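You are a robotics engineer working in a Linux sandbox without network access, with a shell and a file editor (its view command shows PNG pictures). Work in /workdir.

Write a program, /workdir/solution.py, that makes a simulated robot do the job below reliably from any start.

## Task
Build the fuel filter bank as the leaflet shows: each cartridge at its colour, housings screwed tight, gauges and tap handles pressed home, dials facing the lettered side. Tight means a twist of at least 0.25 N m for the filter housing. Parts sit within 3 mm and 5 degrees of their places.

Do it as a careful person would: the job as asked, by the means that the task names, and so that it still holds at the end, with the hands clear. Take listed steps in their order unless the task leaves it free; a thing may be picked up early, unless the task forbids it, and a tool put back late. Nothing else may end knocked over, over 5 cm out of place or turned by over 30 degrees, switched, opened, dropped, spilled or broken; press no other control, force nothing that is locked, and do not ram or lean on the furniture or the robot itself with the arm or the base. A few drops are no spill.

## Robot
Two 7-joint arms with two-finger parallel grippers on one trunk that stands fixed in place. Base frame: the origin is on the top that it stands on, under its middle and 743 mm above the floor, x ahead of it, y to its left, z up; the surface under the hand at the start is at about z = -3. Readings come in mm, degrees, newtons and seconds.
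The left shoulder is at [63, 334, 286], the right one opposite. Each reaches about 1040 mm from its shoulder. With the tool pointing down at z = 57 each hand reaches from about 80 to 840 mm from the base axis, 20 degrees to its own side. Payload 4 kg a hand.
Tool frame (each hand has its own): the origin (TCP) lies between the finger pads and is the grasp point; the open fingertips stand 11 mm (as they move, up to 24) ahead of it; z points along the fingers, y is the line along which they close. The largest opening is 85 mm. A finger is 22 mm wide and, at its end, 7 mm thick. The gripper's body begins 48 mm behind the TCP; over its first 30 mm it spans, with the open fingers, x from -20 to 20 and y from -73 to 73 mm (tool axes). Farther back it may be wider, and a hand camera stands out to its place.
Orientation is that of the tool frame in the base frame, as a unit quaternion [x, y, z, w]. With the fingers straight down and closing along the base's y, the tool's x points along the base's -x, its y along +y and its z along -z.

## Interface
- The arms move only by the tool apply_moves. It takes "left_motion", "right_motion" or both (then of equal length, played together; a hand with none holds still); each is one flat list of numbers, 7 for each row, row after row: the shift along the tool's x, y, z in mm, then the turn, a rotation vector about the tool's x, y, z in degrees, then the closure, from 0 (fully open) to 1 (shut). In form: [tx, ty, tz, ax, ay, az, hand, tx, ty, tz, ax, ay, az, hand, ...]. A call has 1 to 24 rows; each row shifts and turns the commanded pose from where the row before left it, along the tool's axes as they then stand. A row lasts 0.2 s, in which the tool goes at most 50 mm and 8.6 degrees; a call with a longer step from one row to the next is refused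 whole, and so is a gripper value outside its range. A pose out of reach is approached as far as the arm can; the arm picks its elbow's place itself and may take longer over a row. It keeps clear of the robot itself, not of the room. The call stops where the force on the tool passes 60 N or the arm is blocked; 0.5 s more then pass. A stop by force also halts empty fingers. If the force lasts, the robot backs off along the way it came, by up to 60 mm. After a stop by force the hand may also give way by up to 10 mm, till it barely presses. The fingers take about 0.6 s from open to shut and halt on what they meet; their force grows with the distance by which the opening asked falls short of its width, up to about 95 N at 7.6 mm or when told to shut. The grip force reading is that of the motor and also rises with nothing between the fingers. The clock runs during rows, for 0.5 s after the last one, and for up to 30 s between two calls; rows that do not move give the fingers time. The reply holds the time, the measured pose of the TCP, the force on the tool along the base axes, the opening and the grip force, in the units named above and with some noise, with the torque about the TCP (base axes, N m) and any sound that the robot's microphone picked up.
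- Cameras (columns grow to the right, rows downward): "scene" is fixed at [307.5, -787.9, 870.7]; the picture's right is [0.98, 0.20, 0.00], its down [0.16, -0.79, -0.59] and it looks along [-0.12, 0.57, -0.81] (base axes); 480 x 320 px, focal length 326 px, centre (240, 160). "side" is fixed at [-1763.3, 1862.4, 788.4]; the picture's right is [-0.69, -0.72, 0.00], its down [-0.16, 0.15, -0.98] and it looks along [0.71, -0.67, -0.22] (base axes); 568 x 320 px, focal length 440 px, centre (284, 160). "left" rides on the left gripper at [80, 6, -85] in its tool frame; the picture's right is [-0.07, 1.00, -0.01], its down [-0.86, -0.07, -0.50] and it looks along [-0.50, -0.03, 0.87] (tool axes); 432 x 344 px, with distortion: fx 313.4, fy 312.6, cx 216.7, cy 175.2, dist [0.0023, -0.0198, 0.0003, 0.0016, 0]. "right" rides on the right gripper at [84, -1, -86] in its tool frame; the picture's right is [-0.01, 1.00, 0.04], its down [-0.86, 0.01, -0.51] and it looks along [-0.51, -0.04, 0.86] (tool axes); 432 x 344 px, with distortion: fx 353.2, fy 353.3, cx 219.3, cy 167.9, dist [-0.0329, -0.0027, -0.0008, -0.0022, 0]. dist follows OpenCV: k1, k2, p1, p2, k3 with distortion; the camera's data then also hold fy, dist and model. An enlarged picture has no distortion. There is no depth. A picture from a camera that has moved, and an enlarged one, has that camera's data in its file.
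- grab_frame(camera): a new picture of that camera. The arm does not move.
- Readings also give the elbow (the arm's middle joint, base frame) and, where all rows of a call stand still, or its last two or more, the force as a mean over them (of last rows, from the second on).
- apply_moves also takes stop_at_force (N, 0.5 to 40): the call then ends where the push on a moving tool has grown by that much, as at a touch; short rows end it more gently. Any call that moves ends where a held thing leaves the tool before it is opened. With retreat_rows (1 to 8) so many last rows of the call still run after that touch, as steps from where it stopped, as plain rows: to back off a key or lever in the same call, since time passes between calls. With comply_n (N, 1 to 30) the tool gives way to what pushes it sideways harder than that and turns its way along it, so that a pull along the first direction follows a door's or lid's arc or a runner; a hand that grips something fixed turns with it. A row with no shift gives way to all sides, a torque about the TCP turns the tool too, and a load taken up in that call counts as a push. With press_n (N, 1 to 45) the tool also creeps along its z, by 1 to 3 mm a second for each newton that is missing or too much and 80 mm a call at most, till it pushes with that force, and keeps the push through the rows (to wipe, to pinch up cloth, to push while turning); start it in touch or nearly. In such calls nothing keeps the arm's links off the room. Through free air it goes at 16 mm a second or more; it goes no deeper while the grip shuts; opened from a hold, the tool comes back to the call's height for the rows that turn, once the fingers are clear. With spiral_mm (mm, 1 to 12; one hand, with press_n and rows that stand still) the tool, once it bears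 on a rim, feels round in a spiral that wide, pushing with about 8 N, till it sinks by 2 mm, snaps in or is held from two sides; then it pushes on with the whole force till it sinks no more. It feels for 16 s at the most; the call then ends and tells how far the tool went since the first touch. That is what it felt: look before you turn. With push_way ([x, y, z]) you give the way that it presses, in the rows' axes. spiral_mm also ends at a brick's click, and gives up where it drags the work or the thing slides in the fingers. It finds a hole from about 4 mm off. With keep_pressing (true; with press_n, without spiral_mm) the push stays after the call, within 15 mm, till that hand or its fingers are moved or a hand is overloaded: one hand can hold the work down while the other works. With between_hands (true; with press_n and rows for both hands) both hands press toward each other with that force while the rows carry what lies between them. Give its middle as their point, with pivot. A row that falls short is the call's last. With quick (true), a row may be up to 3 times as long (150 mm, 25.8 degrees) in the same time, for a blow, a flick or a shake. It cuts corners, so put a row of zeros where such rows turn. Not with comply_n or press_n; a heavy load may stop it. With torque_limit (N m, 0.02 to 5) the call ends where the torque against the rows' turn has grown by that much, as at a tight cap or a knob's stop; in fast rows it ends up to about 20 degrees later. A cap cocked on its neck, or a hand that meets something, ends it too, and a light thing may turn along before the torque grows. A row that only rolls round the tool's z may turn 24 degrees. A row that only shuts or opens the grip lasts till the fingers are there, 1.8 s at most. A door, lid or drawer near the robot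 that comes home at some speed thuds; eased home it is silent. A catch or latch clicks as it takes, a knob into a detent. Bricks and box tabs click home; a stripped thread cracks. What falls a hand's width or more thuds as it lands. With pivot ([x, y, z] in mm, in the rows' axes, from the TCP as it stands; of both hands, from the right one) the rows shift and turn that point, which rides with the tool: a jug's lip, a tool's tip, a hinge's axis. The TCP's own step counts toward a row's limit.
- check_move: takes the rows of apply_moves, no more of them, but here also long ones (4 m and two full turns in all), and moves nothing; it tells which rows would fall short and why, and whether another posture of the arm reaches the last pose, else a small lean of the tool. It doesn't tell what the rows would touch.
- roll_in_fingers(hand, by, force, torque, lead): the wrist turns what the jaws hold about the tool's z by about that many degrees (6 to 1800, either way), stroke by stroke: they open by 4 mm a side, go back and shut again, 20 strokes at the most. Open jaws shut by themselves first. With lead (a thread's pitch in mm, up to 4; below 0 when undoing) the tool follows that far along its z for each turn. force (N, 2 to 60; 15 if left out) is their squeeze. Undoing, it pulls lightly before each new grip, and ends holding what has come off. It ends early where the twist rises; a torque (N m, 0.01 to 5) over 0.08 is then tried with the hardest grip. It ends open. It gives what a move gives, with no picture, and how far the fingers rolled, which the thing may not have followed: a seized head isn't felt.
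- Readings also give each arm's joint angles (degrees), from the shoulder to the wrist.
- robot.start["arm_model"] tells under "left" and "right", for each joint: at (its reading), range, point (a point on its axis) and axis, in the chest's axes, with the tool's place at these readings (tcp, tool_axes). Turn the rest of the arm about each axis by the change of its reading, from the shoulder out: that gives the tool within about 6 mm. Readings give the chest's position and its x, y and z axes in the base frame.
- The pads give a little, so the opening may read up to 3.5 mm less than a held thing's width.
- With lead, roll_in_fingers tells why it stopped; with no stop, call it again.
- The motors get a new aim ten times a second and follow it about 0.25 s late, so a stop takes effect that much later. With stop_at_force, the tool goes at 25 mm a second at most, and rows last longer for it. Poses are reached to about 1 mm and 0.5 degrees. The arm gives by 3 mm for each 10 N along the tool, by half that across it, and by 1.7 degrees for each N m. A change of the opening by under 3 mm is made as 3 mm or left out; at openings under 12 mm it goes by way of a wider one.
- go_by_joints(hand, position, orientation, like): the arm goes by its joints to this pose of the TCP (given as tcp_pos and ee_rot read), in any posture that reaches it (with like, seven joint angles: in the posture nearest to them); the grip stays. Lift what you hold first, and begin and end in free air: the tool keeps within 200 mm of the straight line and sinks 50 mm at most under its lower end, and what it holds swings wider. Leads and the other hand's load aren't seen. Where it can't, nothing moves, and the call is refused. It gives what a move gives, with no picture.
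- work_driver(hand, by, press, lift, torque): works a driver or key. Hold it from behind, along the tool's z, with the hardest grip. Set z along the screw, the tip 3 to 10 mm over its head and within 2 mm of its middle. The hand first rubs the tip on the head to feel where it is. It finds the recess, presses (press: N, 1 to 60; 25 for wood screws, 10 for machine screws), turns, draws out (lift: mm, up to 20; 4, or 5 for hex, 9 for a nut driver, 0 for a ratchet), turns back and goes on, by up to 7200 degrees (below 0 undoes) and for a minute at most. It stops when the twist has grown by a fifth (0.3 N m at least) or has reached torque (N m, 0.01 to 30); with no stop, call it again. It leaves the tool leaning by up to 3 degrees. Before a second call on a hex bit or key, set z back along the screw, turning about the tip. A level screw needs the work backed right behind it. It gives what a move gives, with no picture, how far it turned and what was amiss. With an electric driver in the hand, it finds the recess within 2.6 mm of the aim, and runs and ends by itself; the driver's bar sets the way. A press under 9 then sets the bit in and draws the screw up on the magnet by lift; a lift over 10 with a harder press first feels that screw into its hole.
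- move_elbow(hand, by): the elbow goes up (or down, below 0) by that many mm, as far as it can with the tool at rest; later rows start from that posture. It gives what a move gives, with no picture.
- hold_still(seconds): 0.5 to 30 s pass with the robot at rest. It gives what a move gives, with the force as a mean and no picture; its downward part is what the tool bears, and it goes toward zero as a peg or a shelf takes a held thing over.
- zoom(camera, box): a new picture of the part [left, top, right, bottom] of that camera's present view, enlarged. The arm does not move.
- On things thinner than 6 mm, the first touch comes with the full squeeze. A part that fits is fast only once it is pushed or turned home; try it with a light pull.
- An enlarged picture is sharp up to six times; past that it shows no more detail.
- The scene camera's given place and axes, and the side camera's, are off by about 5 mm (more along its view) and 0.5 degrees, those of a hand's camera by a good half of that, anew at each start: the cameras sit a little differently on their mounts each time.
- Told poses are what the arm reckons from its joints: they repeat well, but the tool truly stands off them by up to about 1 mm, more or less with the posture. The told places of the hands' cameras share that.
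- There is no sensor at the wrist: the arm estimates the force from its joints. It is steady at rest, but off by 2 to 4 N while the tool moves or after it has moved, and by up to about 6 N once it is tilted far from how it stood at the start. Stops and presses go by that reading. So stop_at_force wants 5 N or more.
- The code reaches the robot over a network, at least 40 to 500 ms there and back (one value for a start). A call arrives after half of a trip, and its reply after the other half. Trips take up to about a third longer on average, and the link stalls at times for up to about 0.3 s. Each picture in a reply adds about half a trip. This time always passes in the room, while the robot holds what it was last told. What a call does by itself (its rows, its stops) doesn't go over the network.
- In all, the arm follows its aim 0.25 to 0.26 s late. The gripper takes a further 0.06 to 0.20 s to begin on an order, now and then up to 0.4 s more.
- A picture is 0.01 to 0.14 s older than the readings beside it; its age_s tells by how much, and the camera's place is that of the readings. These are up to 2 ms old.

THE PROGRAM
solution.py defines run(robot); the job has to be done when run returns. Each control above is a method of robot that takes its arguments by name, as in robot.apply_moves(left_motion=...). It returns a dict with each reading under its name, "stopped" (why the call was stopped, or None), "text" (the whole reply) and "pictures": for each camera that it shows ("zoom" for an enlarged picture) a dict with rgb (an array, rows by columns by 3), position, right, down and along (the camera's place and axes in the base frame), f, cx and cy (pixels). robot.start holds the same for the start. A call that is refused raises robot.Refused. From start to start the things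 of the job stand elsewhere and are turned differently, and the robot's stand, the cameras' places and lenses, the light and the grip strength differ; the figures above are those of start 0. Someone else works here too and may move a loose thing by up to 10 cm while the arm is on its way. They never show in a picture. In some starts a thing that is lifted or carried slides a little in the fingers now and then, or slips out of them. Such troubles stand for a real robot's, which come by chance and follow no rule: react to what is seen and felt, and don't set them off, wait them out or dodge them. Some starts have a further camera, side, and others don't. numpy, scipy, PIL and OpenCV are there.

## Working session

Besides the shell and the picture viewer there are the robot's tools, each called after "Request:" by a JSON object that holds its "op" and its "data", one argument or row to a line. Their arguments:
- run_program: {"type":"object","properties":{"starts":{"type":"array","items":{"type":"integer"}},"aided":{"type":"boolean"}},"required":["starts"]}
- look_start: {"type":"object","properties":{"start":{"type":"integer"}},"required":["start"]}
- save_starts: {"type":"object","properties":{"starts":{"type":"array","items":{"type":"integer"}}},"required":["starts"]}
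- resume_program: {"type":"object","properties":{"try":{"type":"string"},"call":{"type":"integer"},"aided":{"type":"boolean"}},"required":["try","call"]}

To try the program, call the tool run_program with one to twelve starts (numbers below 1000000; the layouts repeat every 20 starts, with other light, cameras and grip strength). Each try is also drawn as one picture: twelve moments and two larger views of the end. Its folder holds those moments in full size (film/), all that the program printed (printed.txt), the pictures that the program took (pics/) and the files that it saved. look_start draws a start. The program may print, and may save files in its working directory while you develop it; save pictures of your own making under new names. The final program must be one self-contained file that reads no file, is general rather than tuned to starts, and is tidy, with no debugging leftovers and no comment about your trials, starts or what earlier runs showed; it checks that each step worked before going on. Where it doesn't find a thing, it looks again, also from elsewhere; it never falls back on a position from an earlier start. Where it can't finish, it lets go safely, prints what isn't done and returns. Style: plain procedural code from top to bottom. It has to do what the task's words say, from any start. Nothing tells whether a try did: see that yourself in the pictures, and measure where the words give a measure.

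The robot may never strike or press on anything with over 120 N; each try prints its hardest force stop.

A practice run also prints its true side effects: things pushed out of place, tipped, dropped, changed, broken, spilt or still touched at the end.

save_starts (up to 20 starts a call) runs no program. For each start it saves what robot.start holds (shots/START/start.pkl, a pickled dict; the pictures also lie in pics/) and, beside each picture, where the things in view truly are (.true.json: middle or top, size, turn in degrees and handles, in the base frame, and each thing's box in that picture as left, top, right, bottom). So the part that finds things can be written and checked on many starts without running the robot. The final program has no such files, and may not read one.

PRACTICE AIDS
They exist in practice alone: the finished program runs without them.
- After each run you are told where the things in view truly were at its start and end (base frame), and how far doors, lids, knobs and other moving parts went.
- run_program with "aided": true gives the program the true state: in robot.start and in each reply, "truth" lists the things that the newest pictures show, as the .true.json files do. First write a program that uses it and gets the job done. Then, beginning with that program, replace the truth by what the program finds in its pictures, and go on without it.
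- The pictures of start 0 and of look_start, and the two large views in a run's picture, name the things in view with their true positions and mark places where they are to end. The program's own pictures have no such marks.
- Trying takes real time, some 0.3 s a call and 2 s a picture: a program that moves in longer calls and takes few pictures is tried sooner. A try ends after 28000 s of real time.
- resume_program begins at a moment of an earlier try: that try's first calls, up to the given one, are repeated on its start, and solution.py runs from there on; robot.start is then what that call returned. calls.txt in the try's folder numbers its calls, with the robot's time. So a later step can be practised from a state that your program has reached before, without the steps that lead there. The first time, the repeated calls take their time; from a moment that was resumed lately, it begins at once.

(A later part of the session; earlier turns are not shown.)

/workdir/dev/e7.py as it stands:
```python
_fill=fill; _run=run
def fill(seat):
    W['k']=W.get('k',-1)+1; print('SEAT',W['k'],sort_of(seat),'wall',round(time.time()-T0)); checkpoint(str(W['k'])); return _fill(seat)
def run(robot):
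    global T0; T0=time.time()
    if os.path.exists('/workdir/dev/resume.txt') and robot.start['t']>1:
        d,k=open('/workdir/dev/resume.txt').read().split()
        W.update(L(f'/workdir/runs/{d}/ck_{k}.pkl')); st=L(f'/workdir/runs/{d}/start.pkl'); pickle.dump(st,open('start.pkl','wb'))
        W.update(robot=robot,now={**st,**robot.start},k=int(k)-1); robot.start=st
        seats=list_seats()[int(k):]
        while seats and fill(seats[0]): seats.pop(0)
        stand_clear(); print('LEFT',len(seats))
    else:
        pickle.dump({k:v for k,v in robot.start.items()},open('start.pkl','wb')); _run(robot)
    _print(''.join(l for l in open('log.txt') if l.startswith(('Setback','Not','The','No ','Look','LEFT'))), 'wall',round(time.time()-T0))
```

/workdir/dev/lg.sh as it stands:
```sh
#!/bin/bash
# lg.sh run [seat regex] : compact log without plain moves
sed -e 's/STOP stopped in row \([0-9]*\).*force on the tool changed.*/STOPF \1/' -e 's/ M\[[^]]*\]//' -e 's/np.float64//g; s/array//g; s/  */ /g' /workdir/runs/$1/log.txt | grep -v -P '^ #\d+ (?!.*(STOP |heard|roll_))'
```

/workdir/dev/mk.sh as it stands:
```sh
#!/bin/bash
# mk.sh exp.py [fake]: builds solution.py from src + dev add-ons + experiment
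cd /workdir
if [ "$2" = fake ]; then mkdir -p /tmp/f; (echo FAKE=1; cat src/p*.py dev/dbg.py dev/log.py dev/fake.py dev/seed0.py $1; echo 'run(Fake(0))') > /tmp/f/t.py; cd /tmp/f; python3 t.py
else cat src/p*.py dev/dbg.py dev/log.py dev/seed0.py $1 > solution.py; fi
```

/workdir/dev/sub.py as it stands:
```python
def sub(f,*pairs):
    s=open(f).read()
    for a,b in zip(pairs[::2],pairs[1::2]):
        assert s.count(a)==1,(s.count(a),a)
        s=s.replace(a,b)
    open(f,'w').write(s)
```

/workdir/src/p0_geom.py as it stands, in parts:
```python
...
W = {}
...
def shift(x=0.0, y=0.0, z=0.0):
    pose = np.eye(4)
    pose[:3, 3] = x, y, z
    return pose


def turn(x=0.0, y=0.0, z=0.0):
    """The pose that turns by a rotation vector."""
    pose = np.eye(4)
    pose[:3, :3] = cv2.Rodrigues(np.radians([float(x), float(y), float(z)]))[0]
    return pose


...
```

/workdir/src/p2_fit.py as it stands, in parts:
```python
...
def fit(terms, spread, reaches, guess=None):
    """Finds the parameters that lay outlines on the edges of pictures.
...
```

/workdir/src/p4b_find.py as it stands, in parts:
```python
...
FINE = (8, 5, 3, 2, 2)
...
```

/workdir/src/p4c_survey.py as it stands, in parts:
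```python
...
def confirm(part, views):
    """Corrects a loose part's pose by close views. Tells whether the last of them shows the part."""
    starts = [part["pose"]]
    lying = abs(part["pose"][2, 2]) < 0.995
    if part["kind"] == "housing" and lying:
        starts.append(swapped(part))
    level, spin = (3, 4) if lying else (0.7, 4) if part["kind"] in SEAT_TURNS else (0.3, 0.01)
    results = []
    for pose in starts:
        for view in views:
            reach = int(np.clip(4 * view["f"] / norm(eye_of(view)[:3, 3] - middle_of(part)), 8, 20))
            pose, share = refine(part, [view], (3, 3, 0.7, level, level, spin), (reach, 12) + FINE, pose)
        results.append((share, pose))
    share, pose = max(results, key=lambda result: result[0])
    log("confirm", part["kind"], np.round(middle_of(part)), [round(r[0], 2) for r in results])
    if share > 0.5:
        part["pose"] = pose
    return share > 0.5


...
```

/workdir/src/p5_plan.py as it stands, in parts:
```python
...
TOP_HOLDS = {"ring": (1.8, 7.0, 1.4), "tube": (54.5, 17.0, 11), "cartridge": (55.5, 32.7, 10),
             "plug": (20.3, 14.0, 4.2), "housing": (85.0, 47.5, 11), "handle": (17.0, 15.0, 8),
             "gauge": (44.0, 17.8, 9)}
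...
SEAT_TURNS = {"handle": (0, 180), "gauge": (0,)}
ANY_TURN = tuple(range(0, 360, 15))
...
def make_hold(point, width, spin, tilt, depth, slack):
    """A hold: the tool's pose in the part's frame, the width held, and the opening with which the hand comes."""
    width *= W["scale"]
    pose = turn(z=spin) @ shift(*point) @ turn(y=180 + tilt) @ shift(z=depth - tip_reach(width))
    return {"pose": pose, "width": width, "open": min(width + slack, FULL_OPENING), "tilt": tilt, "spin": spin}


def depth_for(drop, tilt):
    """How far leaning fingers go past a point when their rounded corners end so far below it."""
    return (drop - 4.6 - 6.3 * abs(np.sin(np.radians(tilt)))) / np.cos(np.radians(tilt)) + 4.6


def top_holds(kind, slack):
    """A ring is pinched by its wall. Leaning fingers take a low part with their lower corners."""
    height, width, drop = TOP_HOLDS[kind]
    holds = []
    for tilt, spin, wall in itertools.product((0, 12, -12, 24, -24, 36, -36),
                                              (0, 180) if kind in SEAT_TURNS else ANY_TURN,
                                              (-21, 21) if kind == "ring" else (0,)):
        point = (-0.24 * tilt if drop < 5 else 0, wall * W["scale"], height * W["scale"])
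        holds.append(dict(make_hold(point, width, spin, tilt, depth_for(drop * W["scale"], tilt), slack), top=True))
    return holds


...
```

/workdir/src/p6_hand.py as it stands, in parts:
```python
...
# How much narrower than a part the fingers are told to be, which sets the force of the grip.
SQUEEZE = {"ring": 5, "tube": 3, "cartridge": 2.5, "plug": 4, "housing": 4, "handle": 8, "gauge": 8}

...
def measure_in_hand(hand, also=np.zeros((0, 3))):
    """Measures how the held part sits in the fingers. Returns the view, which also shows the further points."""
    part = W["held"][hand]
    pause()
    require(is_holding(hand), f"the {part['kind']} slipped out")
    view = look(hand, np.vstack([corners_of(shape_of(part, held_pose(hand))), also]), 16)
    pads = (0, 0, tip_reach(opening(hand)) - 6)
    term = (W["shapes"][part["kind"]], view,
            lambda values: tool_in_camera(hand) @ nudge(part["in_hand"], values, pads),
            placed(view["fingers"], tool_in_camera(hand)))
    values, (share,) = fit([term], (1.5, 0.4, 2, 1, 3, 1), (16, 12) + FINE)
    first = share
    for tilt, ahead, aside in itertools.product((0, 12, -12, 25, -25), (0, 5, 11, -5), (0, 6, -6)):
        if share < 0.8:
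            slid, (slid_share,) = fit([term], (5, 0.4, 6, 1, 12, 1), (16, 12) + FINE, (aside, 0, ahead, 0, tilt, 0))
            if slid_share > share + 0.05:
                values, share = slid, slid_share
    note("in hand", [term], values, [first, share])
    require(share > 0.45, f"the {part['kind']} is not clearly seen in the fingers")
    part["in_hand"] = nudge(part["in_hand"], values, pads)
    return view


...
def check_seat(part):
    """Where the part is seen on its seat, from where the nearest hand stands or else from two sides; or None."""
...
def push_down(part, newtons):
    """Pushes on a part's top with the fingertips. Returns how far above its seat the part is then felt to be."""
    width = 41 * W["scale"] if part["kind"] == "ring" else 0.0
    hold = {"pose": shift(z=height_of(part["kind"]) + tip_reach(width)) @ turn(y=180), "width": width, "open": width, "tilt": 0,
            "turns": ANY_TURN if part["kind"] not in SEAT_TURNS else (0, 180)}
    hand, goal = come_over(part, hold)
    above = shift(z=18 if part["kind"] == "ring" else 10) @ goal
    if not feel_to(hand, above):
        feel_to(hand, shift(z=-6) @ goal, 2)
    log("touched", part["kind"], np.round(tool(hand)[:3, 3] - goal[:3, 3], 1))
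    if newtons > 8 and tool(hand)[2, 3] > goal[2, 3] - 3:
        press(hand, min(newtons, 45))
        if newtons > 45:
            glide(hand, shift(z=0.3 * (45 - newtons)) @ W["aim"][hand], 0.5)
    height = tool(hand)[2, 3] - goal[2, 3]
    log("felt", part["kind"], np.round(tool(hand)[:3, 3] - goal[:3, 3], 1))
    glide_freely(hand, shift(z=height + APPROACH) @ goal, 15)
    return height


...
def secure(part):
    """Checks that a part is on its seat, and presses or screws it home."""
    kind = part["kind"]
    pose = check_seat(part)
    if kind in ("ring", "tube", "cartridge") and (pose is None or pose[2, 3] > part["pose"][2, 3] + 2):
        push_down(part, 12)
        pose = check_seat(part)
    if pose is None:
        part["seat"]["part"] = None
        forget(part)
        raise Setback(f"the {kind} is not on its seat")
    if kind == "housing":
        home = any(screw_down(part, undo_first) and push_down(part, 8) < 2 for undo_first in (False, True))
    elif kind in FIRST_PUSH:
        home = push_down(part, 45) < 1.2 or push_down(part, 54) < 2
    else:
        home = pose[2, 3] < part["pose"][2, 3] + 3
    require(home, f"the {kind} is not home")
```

View /workdir/start0/pics/000_scene.png

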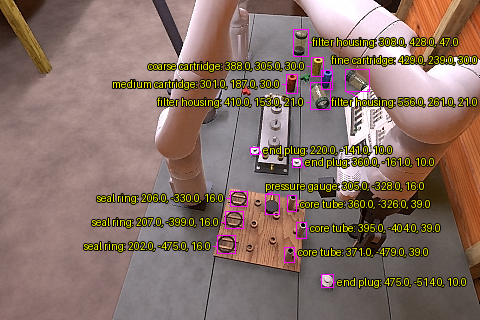

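```bash
cd /workdir && cat > /tmp/ed.py <<'EOF'
exec(open('dev/sub.py').read())
sub('src/p5_plan.py',
'''def top_holds(kind, slack):
    """A ring is pinched by its wall. Leaning fingers take a low part with their lower corners."""
    height, width, drop = TOP_HOLDS[kind]
    holds = []
    for tilt, spin, wall in itertools.product((0, 12, -12, 24, -24, 36, -36),
                                              (0, 180) if kind in SEAT_TURNS else ANY_TURN,
                                              (-21, 21) if kind == "ring" else (0,)):
        point = (-0.24 * tilt if drop < 5 else 0, wall * W["scale"], height * W["scale"])
        holds.append(dict(make_hold(point, width, spin, tilt, depth_for(drop * W["scale"], tilt), slack), top=True))
    return holds
''',
'''def ring_holds(slack):
    """Pinches of a ring's wall. Both corners of the inner finger must bear, so the hand leans only across the wall."""
    height, width, drop = TOP_HOLDS["ring"]
    holds = []
    for tilt, spin, side in itertools.product((0, 3, 6, 9, 13, 18, -6, -12), ANY_TURN, (-1, 1)):
        hold = make_hold((0, 0, 0), width, 0, 0, drop * W["scale"] + 0.06 * abs(tilt), slack)
        wall = turn(z=spin) @ shift(0, side * 21 * W["scale"], height * W["scale"]) @ turn(x=-side * tilt)
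        holds.append(dict(hold, pose=wall @ hold["pose"], tilt=tilt, spin=spin, top=True))
    return holds


def top_holds(kind, slack):
    """Holds with which a part can be fitted. Leaning fingers take a low part with their lower corners."""
    if kind == "ring":
        return ring_holds(slack)
    height, width, drop = TOP_HOLDS[kind]
    holds = []
    for tilt, spin in itertools.product((0, 6, -6, 12, -12, 24, -24, 36, -36), (0, 180) if kind in SEAT_TURNS else ANY_TURN):
        point = (-0.24 * tilt if drop < 5 else 0, 0, height * W["scale"])
        holds.append(dict(make_hold(point, width, spin, tilt, depth_for(drop * W["scale"], tilt), slack), top=True))
    return holds
''')
sub('src/p6_hand.py',
'SQUEEZE = {"ring": 5,','SQUEEZE = {"ring": 3,',
'''    values, (share,) = fit([term], (1.5, 0.4, 2, 1, 3, 1), (16, 12) + FINE)
    first = share
    for tilt, ahead, aside in itertools.product((0, 12, -12, 25, -25), (0, 5, 11, -5), (0, 6, -6)):
        if share < 0.8:
            slid, (slid_share,) = fit([term], (5, 0.4, 6, 1, 12, 1), (16, 12) + FINE, (aside, 0, ahead, 0, tilt, 0))
''','''    droop = 8 if part["kind"] == "ring" else 1
    values, (share,) = fit([term], (1.5, 0.4, 2, droop, 3, 1), (16, 12) + FINE)
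    first = share
    for tilt, ahead, aside in itertools.product((0, 12, -12, 25, -25), (0, 5, 11, -5), (0, 6, -6)):
        if share < 0.8:
            guess = (0, 0, 0, 2 * ahead, tilt, 0) if part["kind"] == "ring" else (aside, 0, ahead, 0, tilt, 0)
            slid, (slid_share,) = fit([term], (5, 0.4, 6, droop, 12, 1), (16, 12) + FINE, guess)
''',
'width = 41 * W["scale"]','width = 42 * W["scale"]',
'''    kind = part["kind"]
    pose = check_seat(part)
''','''    kind = part["kind"]
    if kind == "ring":
        push_down(part, 12)
    pose = check_seat(part)
''')
sub('src/p4c_survey.py',
'''    level, spin = (3, 4) if lying else (0.7, 4) if part["kind"] in SEAT_TURNS else (0.3, 0.01)
    results = []
    for pose in starts:
''','''    spin = 4 if lying or part["kind"] in SEAT_TURNS else 0.01
    results = []
    for pose, level in itertools.product(starts, (0.3, 4) if lying else (0.3,)):
''',
'results.append((share, pose))','results.append((share - 0.015 * level, pose))')
EOF
python3 /tmp/ed.py && bash dev/mk.sh dev/e7.py && echo "015_start20 1" > dev/resume.txt && sed -n 130,140p runs/015_start20/calls.txt
```

```text
130 307.7 s apply_moves
131 308.9 s hold_still
132 309.9 s apply_moves
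133 311.6 s apply_moves
134 312.7 s hold_still
135 312.8 s zoom
136 316.4 s apply_moves
137 324.5 s go_by_joints
138 325.5 s apply_moves
139 326.7 s hold_still
140 326.8 s grab_frame
```

Request:
{"op": "resume_program", "data": {
  "try": "015_start20",
  "call": 135
}}

```text
start 20: the program ran to its end; ended at 1847 s after 832 calls; force stops 0; side effects: none; picture: runs/016_start20/film.png
truly, at the start (base frame, mm): seal ring middle [206.0, -330.0, 16.0], turned 70.0 degrees; core tube middle [360.0, -327.0, 39.0], turned -168.0 degrees; coarse cartridge middle [389.0, 304.0, 30.0], turned 51.0 degrees; end plug middle [220.0, -141.0, 10.0], turned -14.0 degrees; seal ring middle [207.0, -399.0, 16.0], turned 102.0 degrees; core tube middle [394.0, -404.0, 39.0], turned 104.0 degrees; medium cartridge middle [301.0, 187.0, 30.0], turned -146.0 degrees; end plug middle [475.0, -514.0, 10.0], turned 169.0 degrees; seal ring middle [202.0, -475.0, 16.0], turned 94.0 degrees; core tube middle [371.0, -479.0, 39.0], turned -7.0 degrees; fine cartridge middle [429.0, 238.0, 30.0], turned 20.0 degrees; end plug middle [360.0, -161.0, 10.0], turned -41.0 degrees; filter housing middle [308.0, 428.0, 47.0], turned -115.0 degrees; filter housing middle [556.0, 261.0, 21.0], turned 138.0 degrees; filter housing middle [410.0, 153.0, 21.0], turned -70.0 degrees; pressure gauge middle [305.0, -328.0, 16.0], turned 2.0 degrees
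truly, at the end (base frame, mm): seal ring middle [266.0, 35.0, 33.0], turned 59.0 degrees; coarse cartridge middle [265.0, 34.0, 78.0], turned 49.0 degrees; end plug middle [279.0, -117.0, 113.0], turned -12.0 degrees; seal ring middle [272.0, -42.0, 33.0], turned 102.0 degrees; core tube middle [272.0, -42.0, 78.0], turned -126.0 degrees; medium cartridge middle [272.0, -41.0, 78.0], turned -107.0 degrees; end plug middle [272.0, -41.0, 112.0], turned -40.0 degrees; seal ring middle [279.0, -118.0, 33.0], turned -131.0 degrees; core tube middle [279.0, -118.0, 78.0], turned 125.0 degrees; fine cartridge middle [279.0, -117.0, 78.0], turned 76.0 degrees; end plug middle [265.0, 35.0, 112.0], turned -29.0 degrees; filter housing middle [265.0, 34.0, 84.0], turned 94.0 degrees; filter housing middle [387.0, -4.0, 21.0], turned -133.0 degrees; filter housing middle [272.0, -42.0, 84.0], turned 147.0 degrees; pressure gauge middle [305.0, -328.0, 16.0], turned 2.0 degrees; red tap handle middle [135.0, 135.0, 5.0], turned 124.0 degrees
Setback with a ring: the right hand missed the ring.
Setback with a ring: the right hand missed the ring.
Setback with a ring: a part is no longer where it was.
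Setback with a ring: the right hand missed the ring.
Setback with a ring: a part is no longer where it was.
Setback with a ring: the right hand missed the ring.
Setback with a ring: the right hand missed the ring.
Setback with a housing: the hands cannot meet.
Setback with a housing: the hands cannot meet.
Setback with a housing: the hands cannot meet.
Setback with a housing: the hands cannot meet.
Setback with a housing: the hands cannot meet.
Setback with a housing: the hands cannot meet.
Setback with a housing: the hands cannot meet.
Setback with a housing: the hands cannot meet.
LEFT 5
 wall 1363
```

```bash
cd /workdir && bash dev/lg.sh 016_start20 | grep -v "LOG still\|FIT refine" | cut -c1-200 | head -150
```

```text
SEAT 1 ('ring', None) wall 0
CHECKPOINT 1 call 135
 LOG PLAN ('ring', None) left 33 [ 207. -399. 16.] {'width': (7.0), 'open': (13.0), 'tilt': 3, 'spin': 285, 'top': 1}
 LOG confirm ring [ 207. -399. 16.] [0.97]
 FIT in hand [ 0.1 -0.37 0.29 -0.13 0.19 -0.02] [0.92 0.92]
 FIT in hand [-0.04 0.03 0.11 -0.37 -0.11 0.01] [0.97 0.97]
 FIT seat [ 0.16 -0.05 -0.2 ] [0.84]
 LOG lowered ring [ 0.5 -0.7 28.3]
 LOG touched ring [-0.1 0.4 -1. ]
 LOG felt ring [-0. 0. -1.3]
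 LOG on seat ring [-0.7 -0.3 -0.2] [0.3 0.1 0. ] 0.72
SEAT 2 ('ring', None) wall 54
CHECKPOINT 2 call 173
 LOG PLAN ('ring', None) right 43 [ 203. -475. 16.] {'width': (7.0), 'open': (13.0), 'tilt': 6, 'spin': 240, 'top': 1}
 LOG confirm ring [ 203. -475. 16.] [0.98]
Setback with a ring: the right hand missed the ring.
 LOG PLAN ('ring', None) right 44 [ 202. -475. 17.] {'width': (7.0), 'open': (13.0), 'tilt': 6, 'spin': 105, 'top': 1}
 LOG confirm ring [ 202. -475. 17.] [0.98]
Setback with a ring: the right hand missed the ring.
 LOG PLAN ('ring', None) right 34 [ 204. -479. 16.] {'width': (7.0), 'open': (13.0), 'tilt': 3, 'spin': 45, 'top': 1}
 LOG confirm ring [ 204. -479. 16.] [0.2]
Setback with a ring: a part is no longer where it was.
 LOG candidate ('ring', None) [ 210. -476. 17.] 0.89
 LOG PLAN ('ring', None) right 33 [ 210. -476. 17.] {'width': (7.0), 'open': (13.0), 'tilt': 3, 'spin': 240, 'top': 1}
 LOG confirm ring [ 210. -476. 17.] [0.98]
Setback with a ring: the right hand missed the ring.
 LOG PLAN ('ring', None) right 33 [ 210. -476. 16.] {'width': (7.0), 'open': (13.0), 'tilt': 3, 'spin': 240, 'top': 1}
 LOG confirm ring [ 210. -476. 16.] [0.35]
Setback with a ring: a part is no longer where it was.
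 LOG candidate ('ring', None) [ 207. -475. 17.] 0.87
 LOG PLAN ('ring', None) right 34 [ 207. -475. 17.] {'width': (7.0), 'open': (13.0), 'tilt': 3, 'spin': 240, 'top': 1}
 LOG confirm ring [ 207. -475. 17.] [0.99]
Setback with a ring: the right hand missed the ring.
 LOG PLAN ('ring', None) right 34 [ 207. -475. 16.] {'width': (7.0), 'open': (13.0), 'tilt': 3, 'spin': 240, 'top': 1}
 LOG confirm ring [ 207. -475. 16.] [0.98]
Setback with a ring: the right hand missed the ring.
 LOG PLAN ('ring', None) right 36 [ 208. -474. 17.] {'width': (7.0), 'open': (13.0), 'tilt': 3, 'spin': 105, 'top': 1}
 LOG confirm ring [ 208. -474. 17.] [0.99]
 FIT in hand [-0.52 0.11 0.36 0.7 0.64 0.09] [0.98 0.98]
 FIT in hand [-0.07 0.06 0.29 -0.12 -0.36 0.01] [0.97 0.97]
 FIT seat [-0. 0.25 -0.15] [0.83]
 LOG lowered ring [-0.1 -0.5 28.7]
 LOG touched ring [-0.1 0.3 0. ]
 LOG felt ring [ 0.3 0.6 -1.2]
 LOG on seat ring [-0.3 0.4 -0.2] [ 0.1 -0.1 0. ] 0.33
 LOG on seat ring [-0.1 0.4 -2.1] [ 0. 0. -0.1] 0.35
 LOG on seat ring [0.4 0. 4.6] [-0.1 0.1 -0.1] 0.34
 LOG touched ring [-0.8 -1.1 -1. ]
 LOG felt ring [-0.5 -0.3 -1.2]
 LOG on seat ring [ 0.8 -0.1 -0.7] [-0. 0.1 -0. ] 0.92
SEAT 3 ('tube', None) wall 251
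CHECKPOINT 3 call 322
 LOG PLAN ('tube', None) right 11 [ 360. -326. 40.] {'width': (17.0), 'open': (33.0), 'tilt': 0, 'spin': 105, 'top': 1}
 LOG confirm tube [ 360. -326. 40.] [0.86]
 FIT in hand [-0.5 0.19 0.41 -0.19 0.38 -0.01] [0.92 0.92]
 FIT in hand [-0.25 0.02 0.31 0.01 -0.08 -0.01] [0.95 0.95]
 FIT seat [ 0.2 0.16 -0.04] [0.85]
 LOG lowered tube [ 0. 0.3 -0.6]
 LOG pushed tube [ 0. 0.3 -0.6]
 LOG on seat tube [ 0.2 0.5 -0.7] [ 0.3 0.1 -0.2] 0.97
SEAT 4 ('tube', None) wall 287
CHECKPOINT 4 call 349
 LOG PLAN ('tube', None) right 10 [ 394. -403. 40.] {'width': (17.0), 'open': (33.0), 'tilt': 0, 'spin': 210, 'top': 1}
 LOG confirm tube [ 394. -403. 40.] [0.95]
 FIT in hand [ 0.1 0.18 0.27 0.5 -0.04 0.02] [0.98 0.98]
 FIT in hand [-0.18 0. 0.22 0.01 -0.12 0.01] [0.93 0.93]
 FIT seat [0.26 0.11 0.14] [0.84]
 LOG lowered tube [-0.1 -0.2 -0.5]
 LOG pushed tube [-0.1 -0.3 -0.6]
 LOG on seat tube [ 0.2 -0.2 -0.8] [0.3 0.1 0. ] 0.98
SEAT 5 ('tube', None) wall 326
CHECKPOINT 5 call 380
 LOG PLAN ('tube', None) right 10 [ 371. -479. 40.] {'width': (17.0), 'open': (33.0), 'tilt': 0, 'spin': 75, 'top': 1}
 LOG confirm tube [ 371. -479. 40.] [0.91]
 FIT in hand [-0.14 -0. 0.5 0.01 0.12 0.02] [0.95 0.95]
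 FIT in hand [-0.26 -0. 0.34 0.06 0. 0.01] [0.93 0.93]
 FIT seat [ 0.17 0.01 -0.18] [0.86]
 LOG lowered tube [ 0.2 0. -0.3]
 LOG pushed tube [ 0.1 0. -0.2]
 LOG on seat tube [ 0.3 0.2 -0.8] [ 0.4 0.1 -0. ] 0.98
SEAT 6 ('cartridge', 'yellow') wall 360
CHECKPOINT 6 call 407
 LOG PLAN ('cartridge', 'yellow') left 10 [389. 305. 31.] {'width': (32.7), 'open': (48.7), 'tilt': 0, 'spin': 240, 'top': 1}
 LOG confirm cartridge [389. 305. 31.] [0.99]
 FIT in hand [-0.14 -0.11 0.76 -0.87 -0.01 -0.04] [0.94 0.94]
 FIT in hand [-0.02 0. 0.07 -0.08 0.02 0. ] [0.96 0.96]
 FIT seat [0.2 0.09 0.04] [0.92]
 FIT seat [-0.02 0.12 0. ] [0.93]
 LOG lowered cartridge [ 0.4 -1.1 0.1]
 LOG pushed cartridge [ 0.4 -1.1 0.1]
 LOG on seat cartridge [ 0.9 -0.7 1.2] [-0.2 0.2 -0. ] 0.99
SEAT 7 ('cartridge', 'red') wall 403
CHECKPOINT 7 call 437
 LOG PLAN ('cartridge', 'red') right 9 [301. 187. 31.] {'width': (32.7), 'open': (48.7), 'tilt': 0, 'spin': 180, 'top': 1}
 LOG confirm cartridge [301. 187. 31.] [0.97]
 FIT in hand [-0.67 0.01 0.56 0.05 0.25 0.02] [0.96 0.96]
 FIT in hand [-0.12 -0.01 0.18 0.04 0.01 0.02] [0.95 0.95]
 FIT seat [ 0.23 0.12 -0.07] [0.9]
 FIT seat [-0.03 -0.13 0. ] [0.89]
 LOG lowered cartridge [-0.1 -0.2 -0. ]
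 LOG pushed cartridge [-0.1 -0.2 -0. ]
 LOG on seat cartridge [ 0.3 -0.2 0.7] [0.5 0.2 0.1] 0.96
SEAT 8 ('cartridge', 'blue') wall 446
CHECKPOINT 8 call 466
 LOG PLAN ('cartridge', 'blue') right 10 [429. 239. 31.] {'width': (32.7), 'open': (48.7), 'tilt': 0, 'spin': 180, 'top': 1}
 LOG confirm cartridge [429. 239. 31.] [0.97]
 FIT in hand [-0.25 0.02 0.68 0.07 -0.06 0.03] [0.96 0.96]
 FIT in hand [-0.03 -0.01 0.09 0. -0.1 0.03] [0.96 0.96]
 FIT seat [-0.02 0.18 -0.08] [0.87]
 FIT seat [-0.05 -0.01 0. ] [0.93]
 LOG lowered cartridge [0.4 0.2 0.2]
 LOG pushed cartridge [0.4 0.2 0.2]
 LOG on seat cartridge [0.6 0.2 1.2] [-0.1 -0. -0.2] 0.98
SEAT 9 ('plug', None) wall 493
CHECKPOINT 9 call 497
 LOG PLAN ('plug', None) right 8 [ 360. -161. 11.] {'width': (14.0), 'open': (30.0), 'tilt': 0, 'spin': 120, 'top': 1}
 LOG confirm plug [ 360. -161. 11.] [0.86]
 FIT in hand [ 0.62 -0.09 -0.83 -0.09 0.26 -0.02] [0.8 0.8]
 FIT in hand [-0.31 0.07 0.43 -0.09 0.57 0.01] [0.82 0.82]
 FIT seat [ 0.25 -0.11 0.02] [0.79]
 FIT seat [-0.07 -0.01 0. ] [1.]
 LOG lowered plug [0.2 0. 5.6]
 LOG pushed plug [ 1.1 2.2 -1.7]
 LOG on seat plug [ 0.2 0.5 -1.3] [ 0.3 0.1 -0.1] 0.92
 LOG touched plug [ 0.2 0.2 -0.7]
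 LOG felt plug [ 0.8 3.6 -1.3]
SEAT 10 ('plug', None) wall 544
CHECKPOINT 10 call 539
 LOG PLAN ('plug', None) right 11 [ 475. -514. 11.] {'width': (14.0), 'open': (30.0), 'tilt': 0, 'spin': 75, 'top': 1}
 LOG confirm plug [ 475. -514. 11.] [0.92]
 FIT in hand [ 0.18 0.04 -0.94 -0.17 0.41 -0. ] [0.87 0.87]
 FIT in hand [-0.38 0.05 0.58 0.07 0.17 0.01] [0.88 0.88]
 FIT seat [0.21 0.13 0.03] [0.8]
 FIT seat [-0.09 -0.22 0. ] [1.]
 LOG lowered plug [0.1 0.5 5.4]
 LOG pushed plug [ 1.9 2.4 -1.9]
 LOG on seat plug [ 0. 0.3 -1.4] [ 0.8 0.3 -0.1] 0.94
 LOG touched plug [ 1. 0.9 -0.7]
 LOG felt plug [ 2.6 3.9 -1. ]
SEAT 11 ('plug', None) wall 593
CHECKPOINT 11 call 575
 LOG PLAN ('plug', None) right 24 [ 219. -140. 11.] {'width': (14.0), 'open': (30.0), 'tilt': 0, 'spin': 330, 'top': 1}
 LOG confirm plug [ 219. -140. 11.] [0.72]
 FIT in hand [0.06 0.01 0.07 0.11 0.98 0.01] [0.85 0.85]
 FIT in hand [-0.16 -0.01 0.2 0.02 0.32 0. ] [0.88 0.88]
 FIT seat [ 0.24 0.16 -0.02] [0.86]
 FIT seat [-0.13 -0.28 0.01] [1.]
 LOG lowered plug [-0.1 0.4 5.3]
 LOG pushed plug [ 2.2 2.2 -2.8]
 LOG on seat plug [ 0. 0.2 -1. ] [ 0.8 0.2 -0.1] 0.94
```

View /workdir/runs/016_start20/film.png

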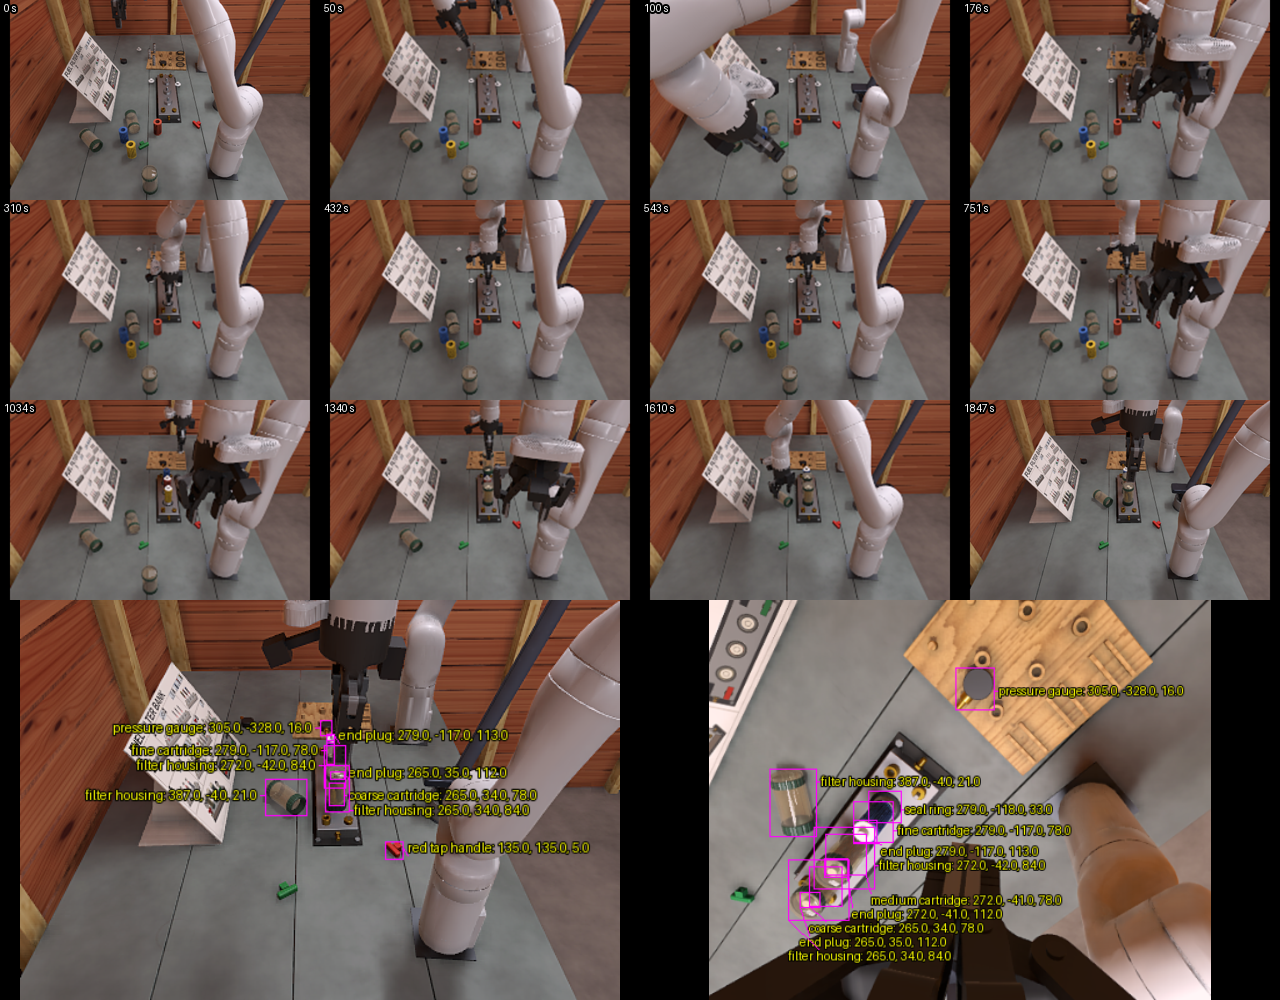

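```bash
cd /workdir && sed -n '/SEAT 2/,/SEAT 3/p' runs/016_start20/log.txt | grep -v "LOG still\|FIT refine" | sed -e 's/ M\[[^]]*\]//' | cut -c1-170 | head -60
```

```text
SEAT 2 ('ring', None) wall 54
CHECKPOINT 2 call 173
  LOG PLAN ('ring', None) right 43 [ 203. -475.   16.] {'width': np.float64(7.0), 'open': np.float64(13.0), 'tilt': 6, 'spin': 240, 'top': 1}
   #174 t376.4 apply r  p[61.2, -526.3, 400.1] F[1.1, 2.6, -1.5] w4.8 g0.1  
   #175 t381.8 go_by r  p[210.7, -503.9, 99.0] F[0.1, 1.6, -0.8] w4.8 g0.0  
   #176 t382.8 apply r  p[210.7, -503.9, 98.9] F[0.1, 1.6, -0.8] w12.8 g0.1  
   #177 t383.9 hold_ r {'seconds': 0.5} p[210.7, -503.9, 98.9] F[0.1, 1.6, -0.8] w12.8 g0.0  
  LOG confirm ring [ 203. -475.   16.] [0.98]
   #180 t386.6 apply r {'stop_at_force': 8} p[209.1, -500.3, 68.5] F[-0.1, 1.8, -0.1] w12.8 g0.1  
   #181 t388.4 apply r {'stop_at_force': 8} p[208.6, -497.1, 39.1] F[0.2, 2.3, 0.2] w12.8 g0.1  
   #182 t389.2 apply r  p[208.7, -497.3, 39.2] F[0.2, 2.3, 0.3] w12.8 g0.0  
   #183 t390.4 hold_ r {'seconds': 0.5} p[208.7, -497.3, 39.2] F[0.2, 2.3, 0.2] w12.8 g0.0  
   #184 t391.4 apply r  p[208.7, -497.3, 39.2] F[1.1, 2.3, 0.6] w3.6 g0.1  
   #185 t392.5 apply r  p[208.6, -497.3, 39.1] F[1.0, 2.3, 0.6] w12.4 g0.1  
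   #186 t393.9 apply r  p[210.8, -503.4, 99.3] F[-0.7, 1.6, 0.3] w12.4 g0.0  
Setback with a ring: the right hand missed the ring.
  LOG PLAN ('ring', None) right 44 [ 202. -475.   17.] {'width': np.float64(7.0), 'open': np.float64(13.0), 'tilt': 6, 'spin': 105, 'top': 1}
   #187 t396.0 apply r  p[210.7, -503.1, 98.8] F[-0.6, 1.5, 0.4] w5.2 g0.0  
   #188 t405.3 go_by r  p[218.7, -499.8, 99.0] F[-0.1, 2.3, -1.1] w5.2 g0.0  
   #189 t406.4 apply r  p[218.6, -499.6, 98.8] F[-0.1, 2.3, -1.0] w13.2 g0.0  
   #190 t407.5 hold_ r {'seconds': 0.5} p[218.6, -499.6, 98.9] F[-0.1, 2.3, -1.0] w13.2 g0.1  
  LOG confirm ring [ 202. -475.   17.] [0.98]
   #193 t410.5 apply r {'stop_at_force': 8} p[218.6, -501.4, 69.2] F[-0.4, 1.0, 0.5] w13.2 g0.1  
   #194 t412.5 apply r {'stop_at_force': 8} p[216.4, -497.8, 39.2] F[0.5, 1.5, -1.1] w13.2 g0.1  
   #195 t413.4 apply r  p[216.6, -498.0, 39.5] F[0.5, 1.5, -1.2] w13.2 g0.2  
   #196 t414.5 hold_ r {'seconds': 0.5} p[216.5, -497.9, 39.4] F[0.5, 1.5, -1.2] w13.2 g0.0  
   #197 t415.3 apply r  p[217.0, -498.9, 39.2] F[0.7, 1.5, 0.0] w13.2 g0.0  
   #198 t416.5 hold_ r {'seconds': 0.5} p[216.9, -498.9, 39.2] F[0.6, 1.6, 0.0] w13.2 g0.1  
   #199 t417.3 apply r  p[217.8, -497.9, 39.3] F[1.2, 2.2, 0.5] w13.2 g0.0  
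   #200 t418.5 hold_ r {'seconds': 0.5} p[217.4, -498.4, 39.3] F[1.0, 2.7, -0.1] w13.2 g0.0  
   #201 t419.5 apply r  p[217.4, -498.4, 39.3] F[1.4, 1.7, -0.6] w4.4 g0.1  
   #202 t420.6 apply r  p[217.4, -498.4, 39.2] F[1.4, 1.8, -0.6] w13.2 g0.1  
   #203 t422.0 apply r  p[219.3, -500.3, 98.9] F[-0.4, 2.0, -0.3] w13.2 g0.0  
Setback with a ring: the right hand missed the ring.
  LOG PLAN ('ring', None) right 34 [ 204. -479.   16.] {'width': np.float64(7.0), 'open': np.float64(13.0), 'tilt': 3, 'spin': 45, 'top': 1}
   #204 t423.9 apply r  p[219.1, -500.1, 98.7] F[-0.8, 1.5, -1.6] w4.8 g0.1  
   #205 t432.3 go_by r  p[223.1, -495.6, 98.9] F[-0.2, 1.6, -1.2] w4.8 g0.0  
   #206 t433.3 apply r  p[223.1, -495.6, 98.8] F[-0.2, 1.6, -1.2] w12.8 g0.1  
   #207 t434.4 hold_ r {'seconds': 0.5} p[223.1, -495.6, 98.8] F[-0.2, 1.6, -1.2] w12.8 g0.3  
  LOG confirm ring [ 204. -479.   16.] [0.2]
Setback with a ring: a part is no longer where it was.
   #210 t441.1 go_by r  p[219.2, -506.8, 241.5] F[-0.6, 2.2, 2.0] w12.8 g0.1  
   #211 t442.6 apply r  p[219.7, -506.8, 241.7] F[0.2, 1.8, 2.3] w84.8 g0.0  
   #212 t443.7 hold_ r {'seconds': 0.5} p[219.7, -506.8, 241.7] F[0.1, 1.7, 2.3] w84.8 g0.1  
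   #214 t447.4 go_by r  p[187.8, -506.1, 242.3] F[0.4, 2.8, 1.5] w84.8 g0.1  
   #215 t448.5 hold_ r {'seconds': 0.5} p[187.9, -506.0, 242.2] F[0.4, 2.7, 1.5] w84.8 g0.0  
  LOG candidate ('ring', None) [ 210. -476.   17.] 0.89
  LOG PLAN ('ring', None) right 33 [ 210. -476.   17.] {'width': np.float64(7.0), 'open': np.float64(13.0), 'tilt': 3, 'spin': 240, 'top': 1}
   #217 t452.7 apply r  p[187.9, -506.0, 242.1] F[0.4, 2.8, 1.5] w5.6 g0.1  
   #218 t457.2 go_by r  p[231.6, -489.4, 99.7] F[-0.3, 1.6, -0.4] w5.6 g0.1  
   #219 t458.3 apply r  p[231.6, -489.5, 99.7] F[-0.3, 1.6, -0.4] w12.4 g0.0  
   #220 t459.4 hold_ r {'seconds': 0.5} p[231.6, -489.5, 99.7] F[-0.3, 1.7, -0.4] w12.4 g0.1  
  LOG confirm ring [ 210. -476.   17.] [0.98]
   #223 t462.3 apply r {'stop_at_force': 8} p[230.5, -488.7, 69.6] F[-0.7, 1.0, 0.2] w12.4 g0.0  
   #224 t464.3 apply r {'stop_at_force': 8} p[229.3, -487.7, 39.7] F[-0.4, 3.1, -0.3] w12.4 g0.1  
   #225 t465.1 apply r  p[229.3, -487.9, 40.0] F[-0.5, 3.1, -0.3] w12.4 g0.1  
   #226 t466.3 hold_ r {'seconds': 0.5} p[229.3, -487.8, 39.9] F[-0.5, 3.1, -0.3] w12.4 g0.0  
   #227 t467.3 apply r  p[229.8, -488.4, 41.5] F[0.7, 2.2, 7.2] w1.6 g0.1  
   #228 t468.8 apply r  p[229.6, -488.4, 41.5] F[0.4, 1.9, -1.2] w13.2 g0.0  
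   #229 t470.4 apply r  p[231.1, -490.2, 100.6] F[1.0, 0.7, 0.2] w13.2 g0.0  
```

```bash
cd /workdir && bash dev/lg.sh 016_start20 | grep -v "LOG still\|FIT refine" | cut -c1-220 | sed -n '/SEAT 12/,$p' | head -60
```

```text
SEAT 12 ('housing', None) wall 641
CHECKPOINT 12 call 613
 LOG PLAN ('housing', None) left 12 [308. 429. 47.] {'width': (47.5), 'open': (63.5), 'tilt': 0, 'spin': 225, 'top': 1}
 LOG confirm housing [308. 429. 47.] [0.9]
 FIT in hand [-0.87 -0.15 1.46 -0.23 0.52 0.02] [0.91 0.91]
 FIT in hand [-0.02 -0.03 0.02 0.04 0.02 0.03] [0.93 0.93]
 FIT seat [ 0.21 0.04 -0.02] [0.87]
 FIT seat [0. 0. 0.] [0.]
 LOG lowered housing [-0.4 -0.6 6. ]
 LOG pushed housing [-0.4 -0.6 6. ]
 LOG on seat housing [1.1 0.2 7.4] [ 0.2 0.1 -0.1] 0.94
 LOG on seat housing [ 1.1 -0. 6.8] [ 0.4 -0.1 -0. ] 0.88
 #661 t1207.3 roll_ l {'by': 1440, 'force': 20, 'torque': 0.5, 'lead': 2.0} p[264.8, 33.6, 132.7] F[-1.7, 0.1, -1.0] w68.0 g0.0 fingers rolled: 1010.0 | strokes: 6
 #662 t1243.6 roll_ l {'by': 1440, 'force': 20, 'torque': 0.5, 'lead': 2.0} p[265.6, 34.7, 131.1] F[-1.8, -0.1, -0.9] w68.0 g0.2 STOP the twist at the wrist rose to the torque asked for fingers rolled: 193.0 | strokes: 4
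 LOG touched housing [ 0.2 0.2 -0.9]
 LOG felt housing [ 0.2 0.2 -0.9]
SEAT 13 ('housing', None) wall 815
CHECKPOINT 13 call 670
 LOG PLAN ('housing', None) left 97 [410. 153. 22.] {'width': (47.0), 'open': (63.0), 'tilt': -90, 'spin': 270, 'top': 0, 'rank': 0}
 LOG confirm housing [410. 153. 22.] [0.85, 0.84, 0.65, 0.61]
 FIT in hand [ 0.69 -0.05 -1.23 -0.11 -0.88 0.14] [0.91 0.91]
 FIT in hand [ 0.04 -0.02 -0.11 -0.08 -0.11 -0.03] [0.92 0.92]
 LOG handover 0.72 [-0.8 -0.9 -0.3]
 FIT in hand [-0.26 -0.01 -0.58 -0.21 -0.15 -0.02] [0.84 0.84]
 FIT in hand [-0.17 -0.3 -0.11 -0.11 -2.01 0.01] [0.93 0.93]
 FIT seat [ 0.03 0.32 -0.1 ] [0.88]
 FIT seat [0. 0. 0.] [0.]
 LOG lowered housing [-0. -0.2 6.5]
 LOG pushed housing [-0. -0.2 6.5]
 LOG on seat housing [1. 0.1 7.7] [ 0.1 -0. 0.2] 0.9
 LOG on seat housing [1.1 0.4 7.3] [ 0.3 0. -0.3] 0.9
 #744 t1449.3 roll_ r {'by': 1440, 'force': 20, 'torque': 0.5, 'lead': 2.0} p[272.8, -41.7, 134.3] F[0.7, 2.4, -1.1] w70.0 g0.1 fingers rolled: 890.0 | strokes: 6
 #745 t1489.5 roll_ r {'by': 1440, 'force': 20, 'torque': 0.5, 'lead': 2.0} p[271.9, -41.5, 133.4] F[1.1, 1.1, -1.3] w70.0 g0.0 STOP the twist at the wrist rose to the torque asked for fingers rolled: 317.0 | strokes: 4 
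 LOG touched housing [-0. 0.1 -1. ]
 LOG felt housing [-0. 0.1 -1. ]
SEAT 14 ('housing', None) wall 1020
CHECKPOINT 14 call 753
 LOG PLAN ('housing', None) left 97 [556. 261. 22.] {'width': (47.0), 'open': (63.0), 'tilt': 90, 'spin': 90, 'top': 0, 'rank': 0}
 LOG confirm housing [556. 261. 22.] [0.91, 0.86, 0.59, 0.65]
 FIT in hand [ 0.3 -0.12 -1.87 -0.14 -1.09 0.08] [0.9 0.9]
 REFUSED go_by_joints it found no way there; nothing moved
 REFUSED go_by_joints it found no way there; nothing moved
 REFUSED go_by_joints it found no way there; nothing moved
Setback with a housing: the hands cannot meet.
 LOG PLAN ('housing', None) left 97 [388. -5. 23.] {'width': (47.0), 'open': (63.0), 'tilt': 90, 'spin': 90, 'top': 0, 'rank': 0}
 LOG confirm housing [388. -5. 23.] [0.89, 0.82, 0.57, 0.65]
 FIT in hand [ 0.61 -0.2 -1.13 -0.21 -0.85 0.47] [0.94 0.94]
 REFUSED go_by_joints it found no way there; nothing moved
 REFUSED go_by_joints it found no way there; nothing moved
 REFUSED go_by_joints it found no way there; nothing moved
Setback with a housing: the hands cannot meet.
 LOG PLAN ('housing', None) left 97 [387. -5. 23.] {'width': (47.0), 'open': (63.0), 'tilt': 90, 'spin': 90, 'top': 0, 'rank': 0}
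 LOG confirm housing [387. -5. 23.] [0.88, 0.83, 0.63, 0.65]
 FIT in hand [ 0.36 -0.11 -1.36 -0.13 -0.82 0.23] [0.94 0.94]
 REFUSED go_by_joints it found no way there; nothing moved
 REFUSED go_by_joints it found no way there; nothing moved
 REFUSED go_by_joints it found no way there; nothing moved
Setback with a housing: the hands cannot meet.
 LOG PLAN ('housing', None) left 97 [388. -6. 23.] {'width': (47.0), 'open': (63.0), 'tilt': 90, 'spin': 90, 'top': 0, 'rank': 0}
 LOG confirm housing [388. -6. 23.] [0.86, 0.82, 0.63, 0.67]
```

```bash
cd /workdir && sed -n '/SEAT 14/,$p' runs/016_start20/log.txt | grep -v "LOG still\|FIT refine" | sed -e 's/ M\[[^]]*\]//' | cut -c1-150 | head -36; ls runs/016_start20/fits | awk -F_ '$1>=300 && $1<=322' | tr '\n' ' '; cat dev/fake.py | head -60
```

```text
SEAT 14 ('housing', None) wall 1020
CHECKPOINT 14 call 753
  LOG PLAN ('housing', None) left 97 [556. 261.  22.] {'width': np.float64(47.0), 'open': np.float64(63.0), 'tilt': 90, 'spin': 90, 'top': 0, 'rank': 
   #754 t1509.9 apply l  p[187.4, 479.3, 400.1] F[-1.3, 0.0, -1.6] w54.8 g0.2  
   #755 t1514.3 go_by l  p[550.6, 265.8, 90.5] F[-0.8, -0.2, -1.4] w54.8 g0.1  
   #756 t1515.3 apply l  p[550.2, 266.0, 91.5] F[-0.3, 0.1, -2.0] w62.8 g0.1  
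   #757 t1516.5 hold_ l {'seconds': 0.5} p[550.2, 266.0, 91.3] F[-0.4, 0.1, -2.1] w62.8 g0.0  
  LOG confirm housing [556. 261.  22.] [0.91, 0.86, 0.59, 0.65]
   #760 t1520.1 apply l {'stop_at_force': 8} p[550.4, 265.7, 60.0] F[-1.5, -0.3, -0.1] w62.8 g0.0  
   #761 t1522.1 apply l {'stop_at_force': 8} p[550.7, 265.7, 29.6] F[-1.7, -0.6, -0.7] w62.8 g0.1  
   #762 t1523.0 apply l  p[550.9, 265.7, 30.1] F[-1.7, -0.4, -0.7] w62.8 g0.2  
   #763 t1524.1 hold_ l {'seconds': 0.5} p[550.9, 265.7, 30.1] F[-1.7, -0.5, -0.5] w62.8 g0.0  
   #764 t1525.2 apply l  p[550.9, 265.8, 30.1] F[-1.8, -0.3, -0.5] w47.2 g37.7  
   #765 t1527.2 apply l  p[551.1, 265.9, 130.5] F[-1.5, 1.0, -3.0] w47.2 g37.7  
   #766 t1528.3 hold_ l {'seconds': 0.5} p[550.9, 265.6, 129.6] F[-1.9, 1.0, -2.9] w47.2 g37.5  
  FIT in hand [ 0.3  -0.12 -1.87 -0.14 -1.09  0.08] [0.9 0.9]
   #768 t1533.1 go_by l  p[254.1, 302.3, 400.5] F[-1.0, -0.6, -1.9] w47.2 g37.5  
   #769 t1538.0 go_by l  p[614.8, 328.5, 433.0] F[1.3, -2.7, -3.0] w47.2 g37.2  
   REFUSED go_by_joints it found no way there; nothing moved
   #770 t1541.3 go_by r  p[352.1, -320.8, 321.5] F[0.7, 1.2, -1.2] w0.0 g54.8  
   #771 t1544.3 go_by r  p[186.8, -479.6, 399.9] F[1.4, 2.8, -1.5] w0.0 g54.6  
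   REFUSED go_by_joints it found no way there; nothing moved
   #772 t1546.4 go_by l  p[537.9, 314.4, 479.1] F[1.9, -2.7, -3.5] w47.2 g36.9  
   REFUSED go_by_joints it found no way there; nothing moved
Setback with a housing: the hands cannot meet.
   #773 t1547.7 hold_ l {'seconds': 0.5} p[538.4, 314.8, 478.8] F[1.9, -2.8, -3.6] w47.2 g37.3  
   #774 t1551.4 go_by l  p[380.7, -0.1, 89.0] F[-1.2, -0.1, -1.6] w47.2 g37.2  
   #775 t1555.1 apply l {'stop_at_force': 8} p[381.7, 0.4, 29.8] F[-1.6, -0.7, -0.4] w47.2 g37.4 STOP stopped in row 13 (left hand): the force on the 
   #776 t1556.1 apply l  p[381.7, 0.4, 29.8] F[-1.8, -0.8, -0.8] w58.9 g0.1  
   #777 t1557.8 apply l  p[380.3, 0.7, 90.1] F[-1.5, -0.2, -1.5] w58.9 g0.0  
  LOG PLAN ('housing', None) left 97 [388.  -5.  23.] {'width': np.float64(47.0), 'open': np.float64(63.0), 'tilt': 90, 'spin': 90, 'top': 0, 'rank': 
   #778 t1559.5 apply l  p[380.2, 0.5, 90.1] F[-1.4, -0.1, -1.4] w54.8 g0.2  
   #779 t1560.5 go_by l  p[382.2, 0.4, 91.7] F[-1.2, -0.3, -1.3] w54.8 g0.0  
   #780 t1561.7 apply l  p[382.2, 0.3, 91.7] F[-1.4, -0.1, -1.4] w62.8 g0.0  
   #781 t1562.9 hold_ l {'seconds': 0.5} p[382.2, 0.3, 91.7] F[-1.4, 0.0, -1.4] w62.8 g0.0  
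  LOG confirm housing [388.  -5.  23.] [0.89, 0.82, 0.57, 0.65]
0305_041_refine.png 0305_042_refine.png 0309_043_refine.png 0309_044_refine.png 0312_045_refine.png 0312_046_refine.png 0322_047_refine.png 0322_048_refine.png class Fake:
    class Refused(Exception): pass
    def __init__(s,n):
        s.start=L(f'/workdir/shots/{n}/start.pkl'); s.r={k:v for k,v in s.start.items() if k!='pictures'}; s.r['text']=''
    def put(s,h,q):
        T=forward(h,q)[0]; s.r[h+'_joint angles']=list(q); s.r[h+'_tcp_pos']=[round(float(x),1) for x in T[:3,3]]; s.r[h+'_ee_rot']=list(Rotation.from_matrix(T[:3,:3]).as_quat())
    def go_by_joints(s,hand,position,orientation,like):
        s.r['t']+=round(1+abs(np.array(like)-s.r[hand+'_joint angles']).max()/20); s.put(hand,np.array(like)); return dict(s.r)
    def hold_still(s,seconds): return dict(s.r)
    def apply_moves(s,left_motion=None,right_motion=None,**k):
        for h,m in(('left',left_motion),('right',right_motion)):
            if m is None: continue
            q=np.array(s.r[h+'_joint angles']); T=forward(h,q)[0]
            for row in np.reshape(m,(-1,7)):
                T=T@six(row); q2=reach_from(h,q,T); q=q if q2 is None else q2; s.r[h+'_gripper_width']=85.2*(1-row[6])
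            s.put(h,q)
        return dict(s.r)
    def grab_frame(s,camera): return {'pictures':s.start['pictures']}
    def zoom(s,camera,box): return {'pictures':{'zoom':s.start['pictures'][camera]}}
    def roll_in_fingers(s,**k): return dict(s.r)
def fit(terms,spread,reaches,guess=None): return np.zeros(len(spread)),[1.]*len(terms)
```

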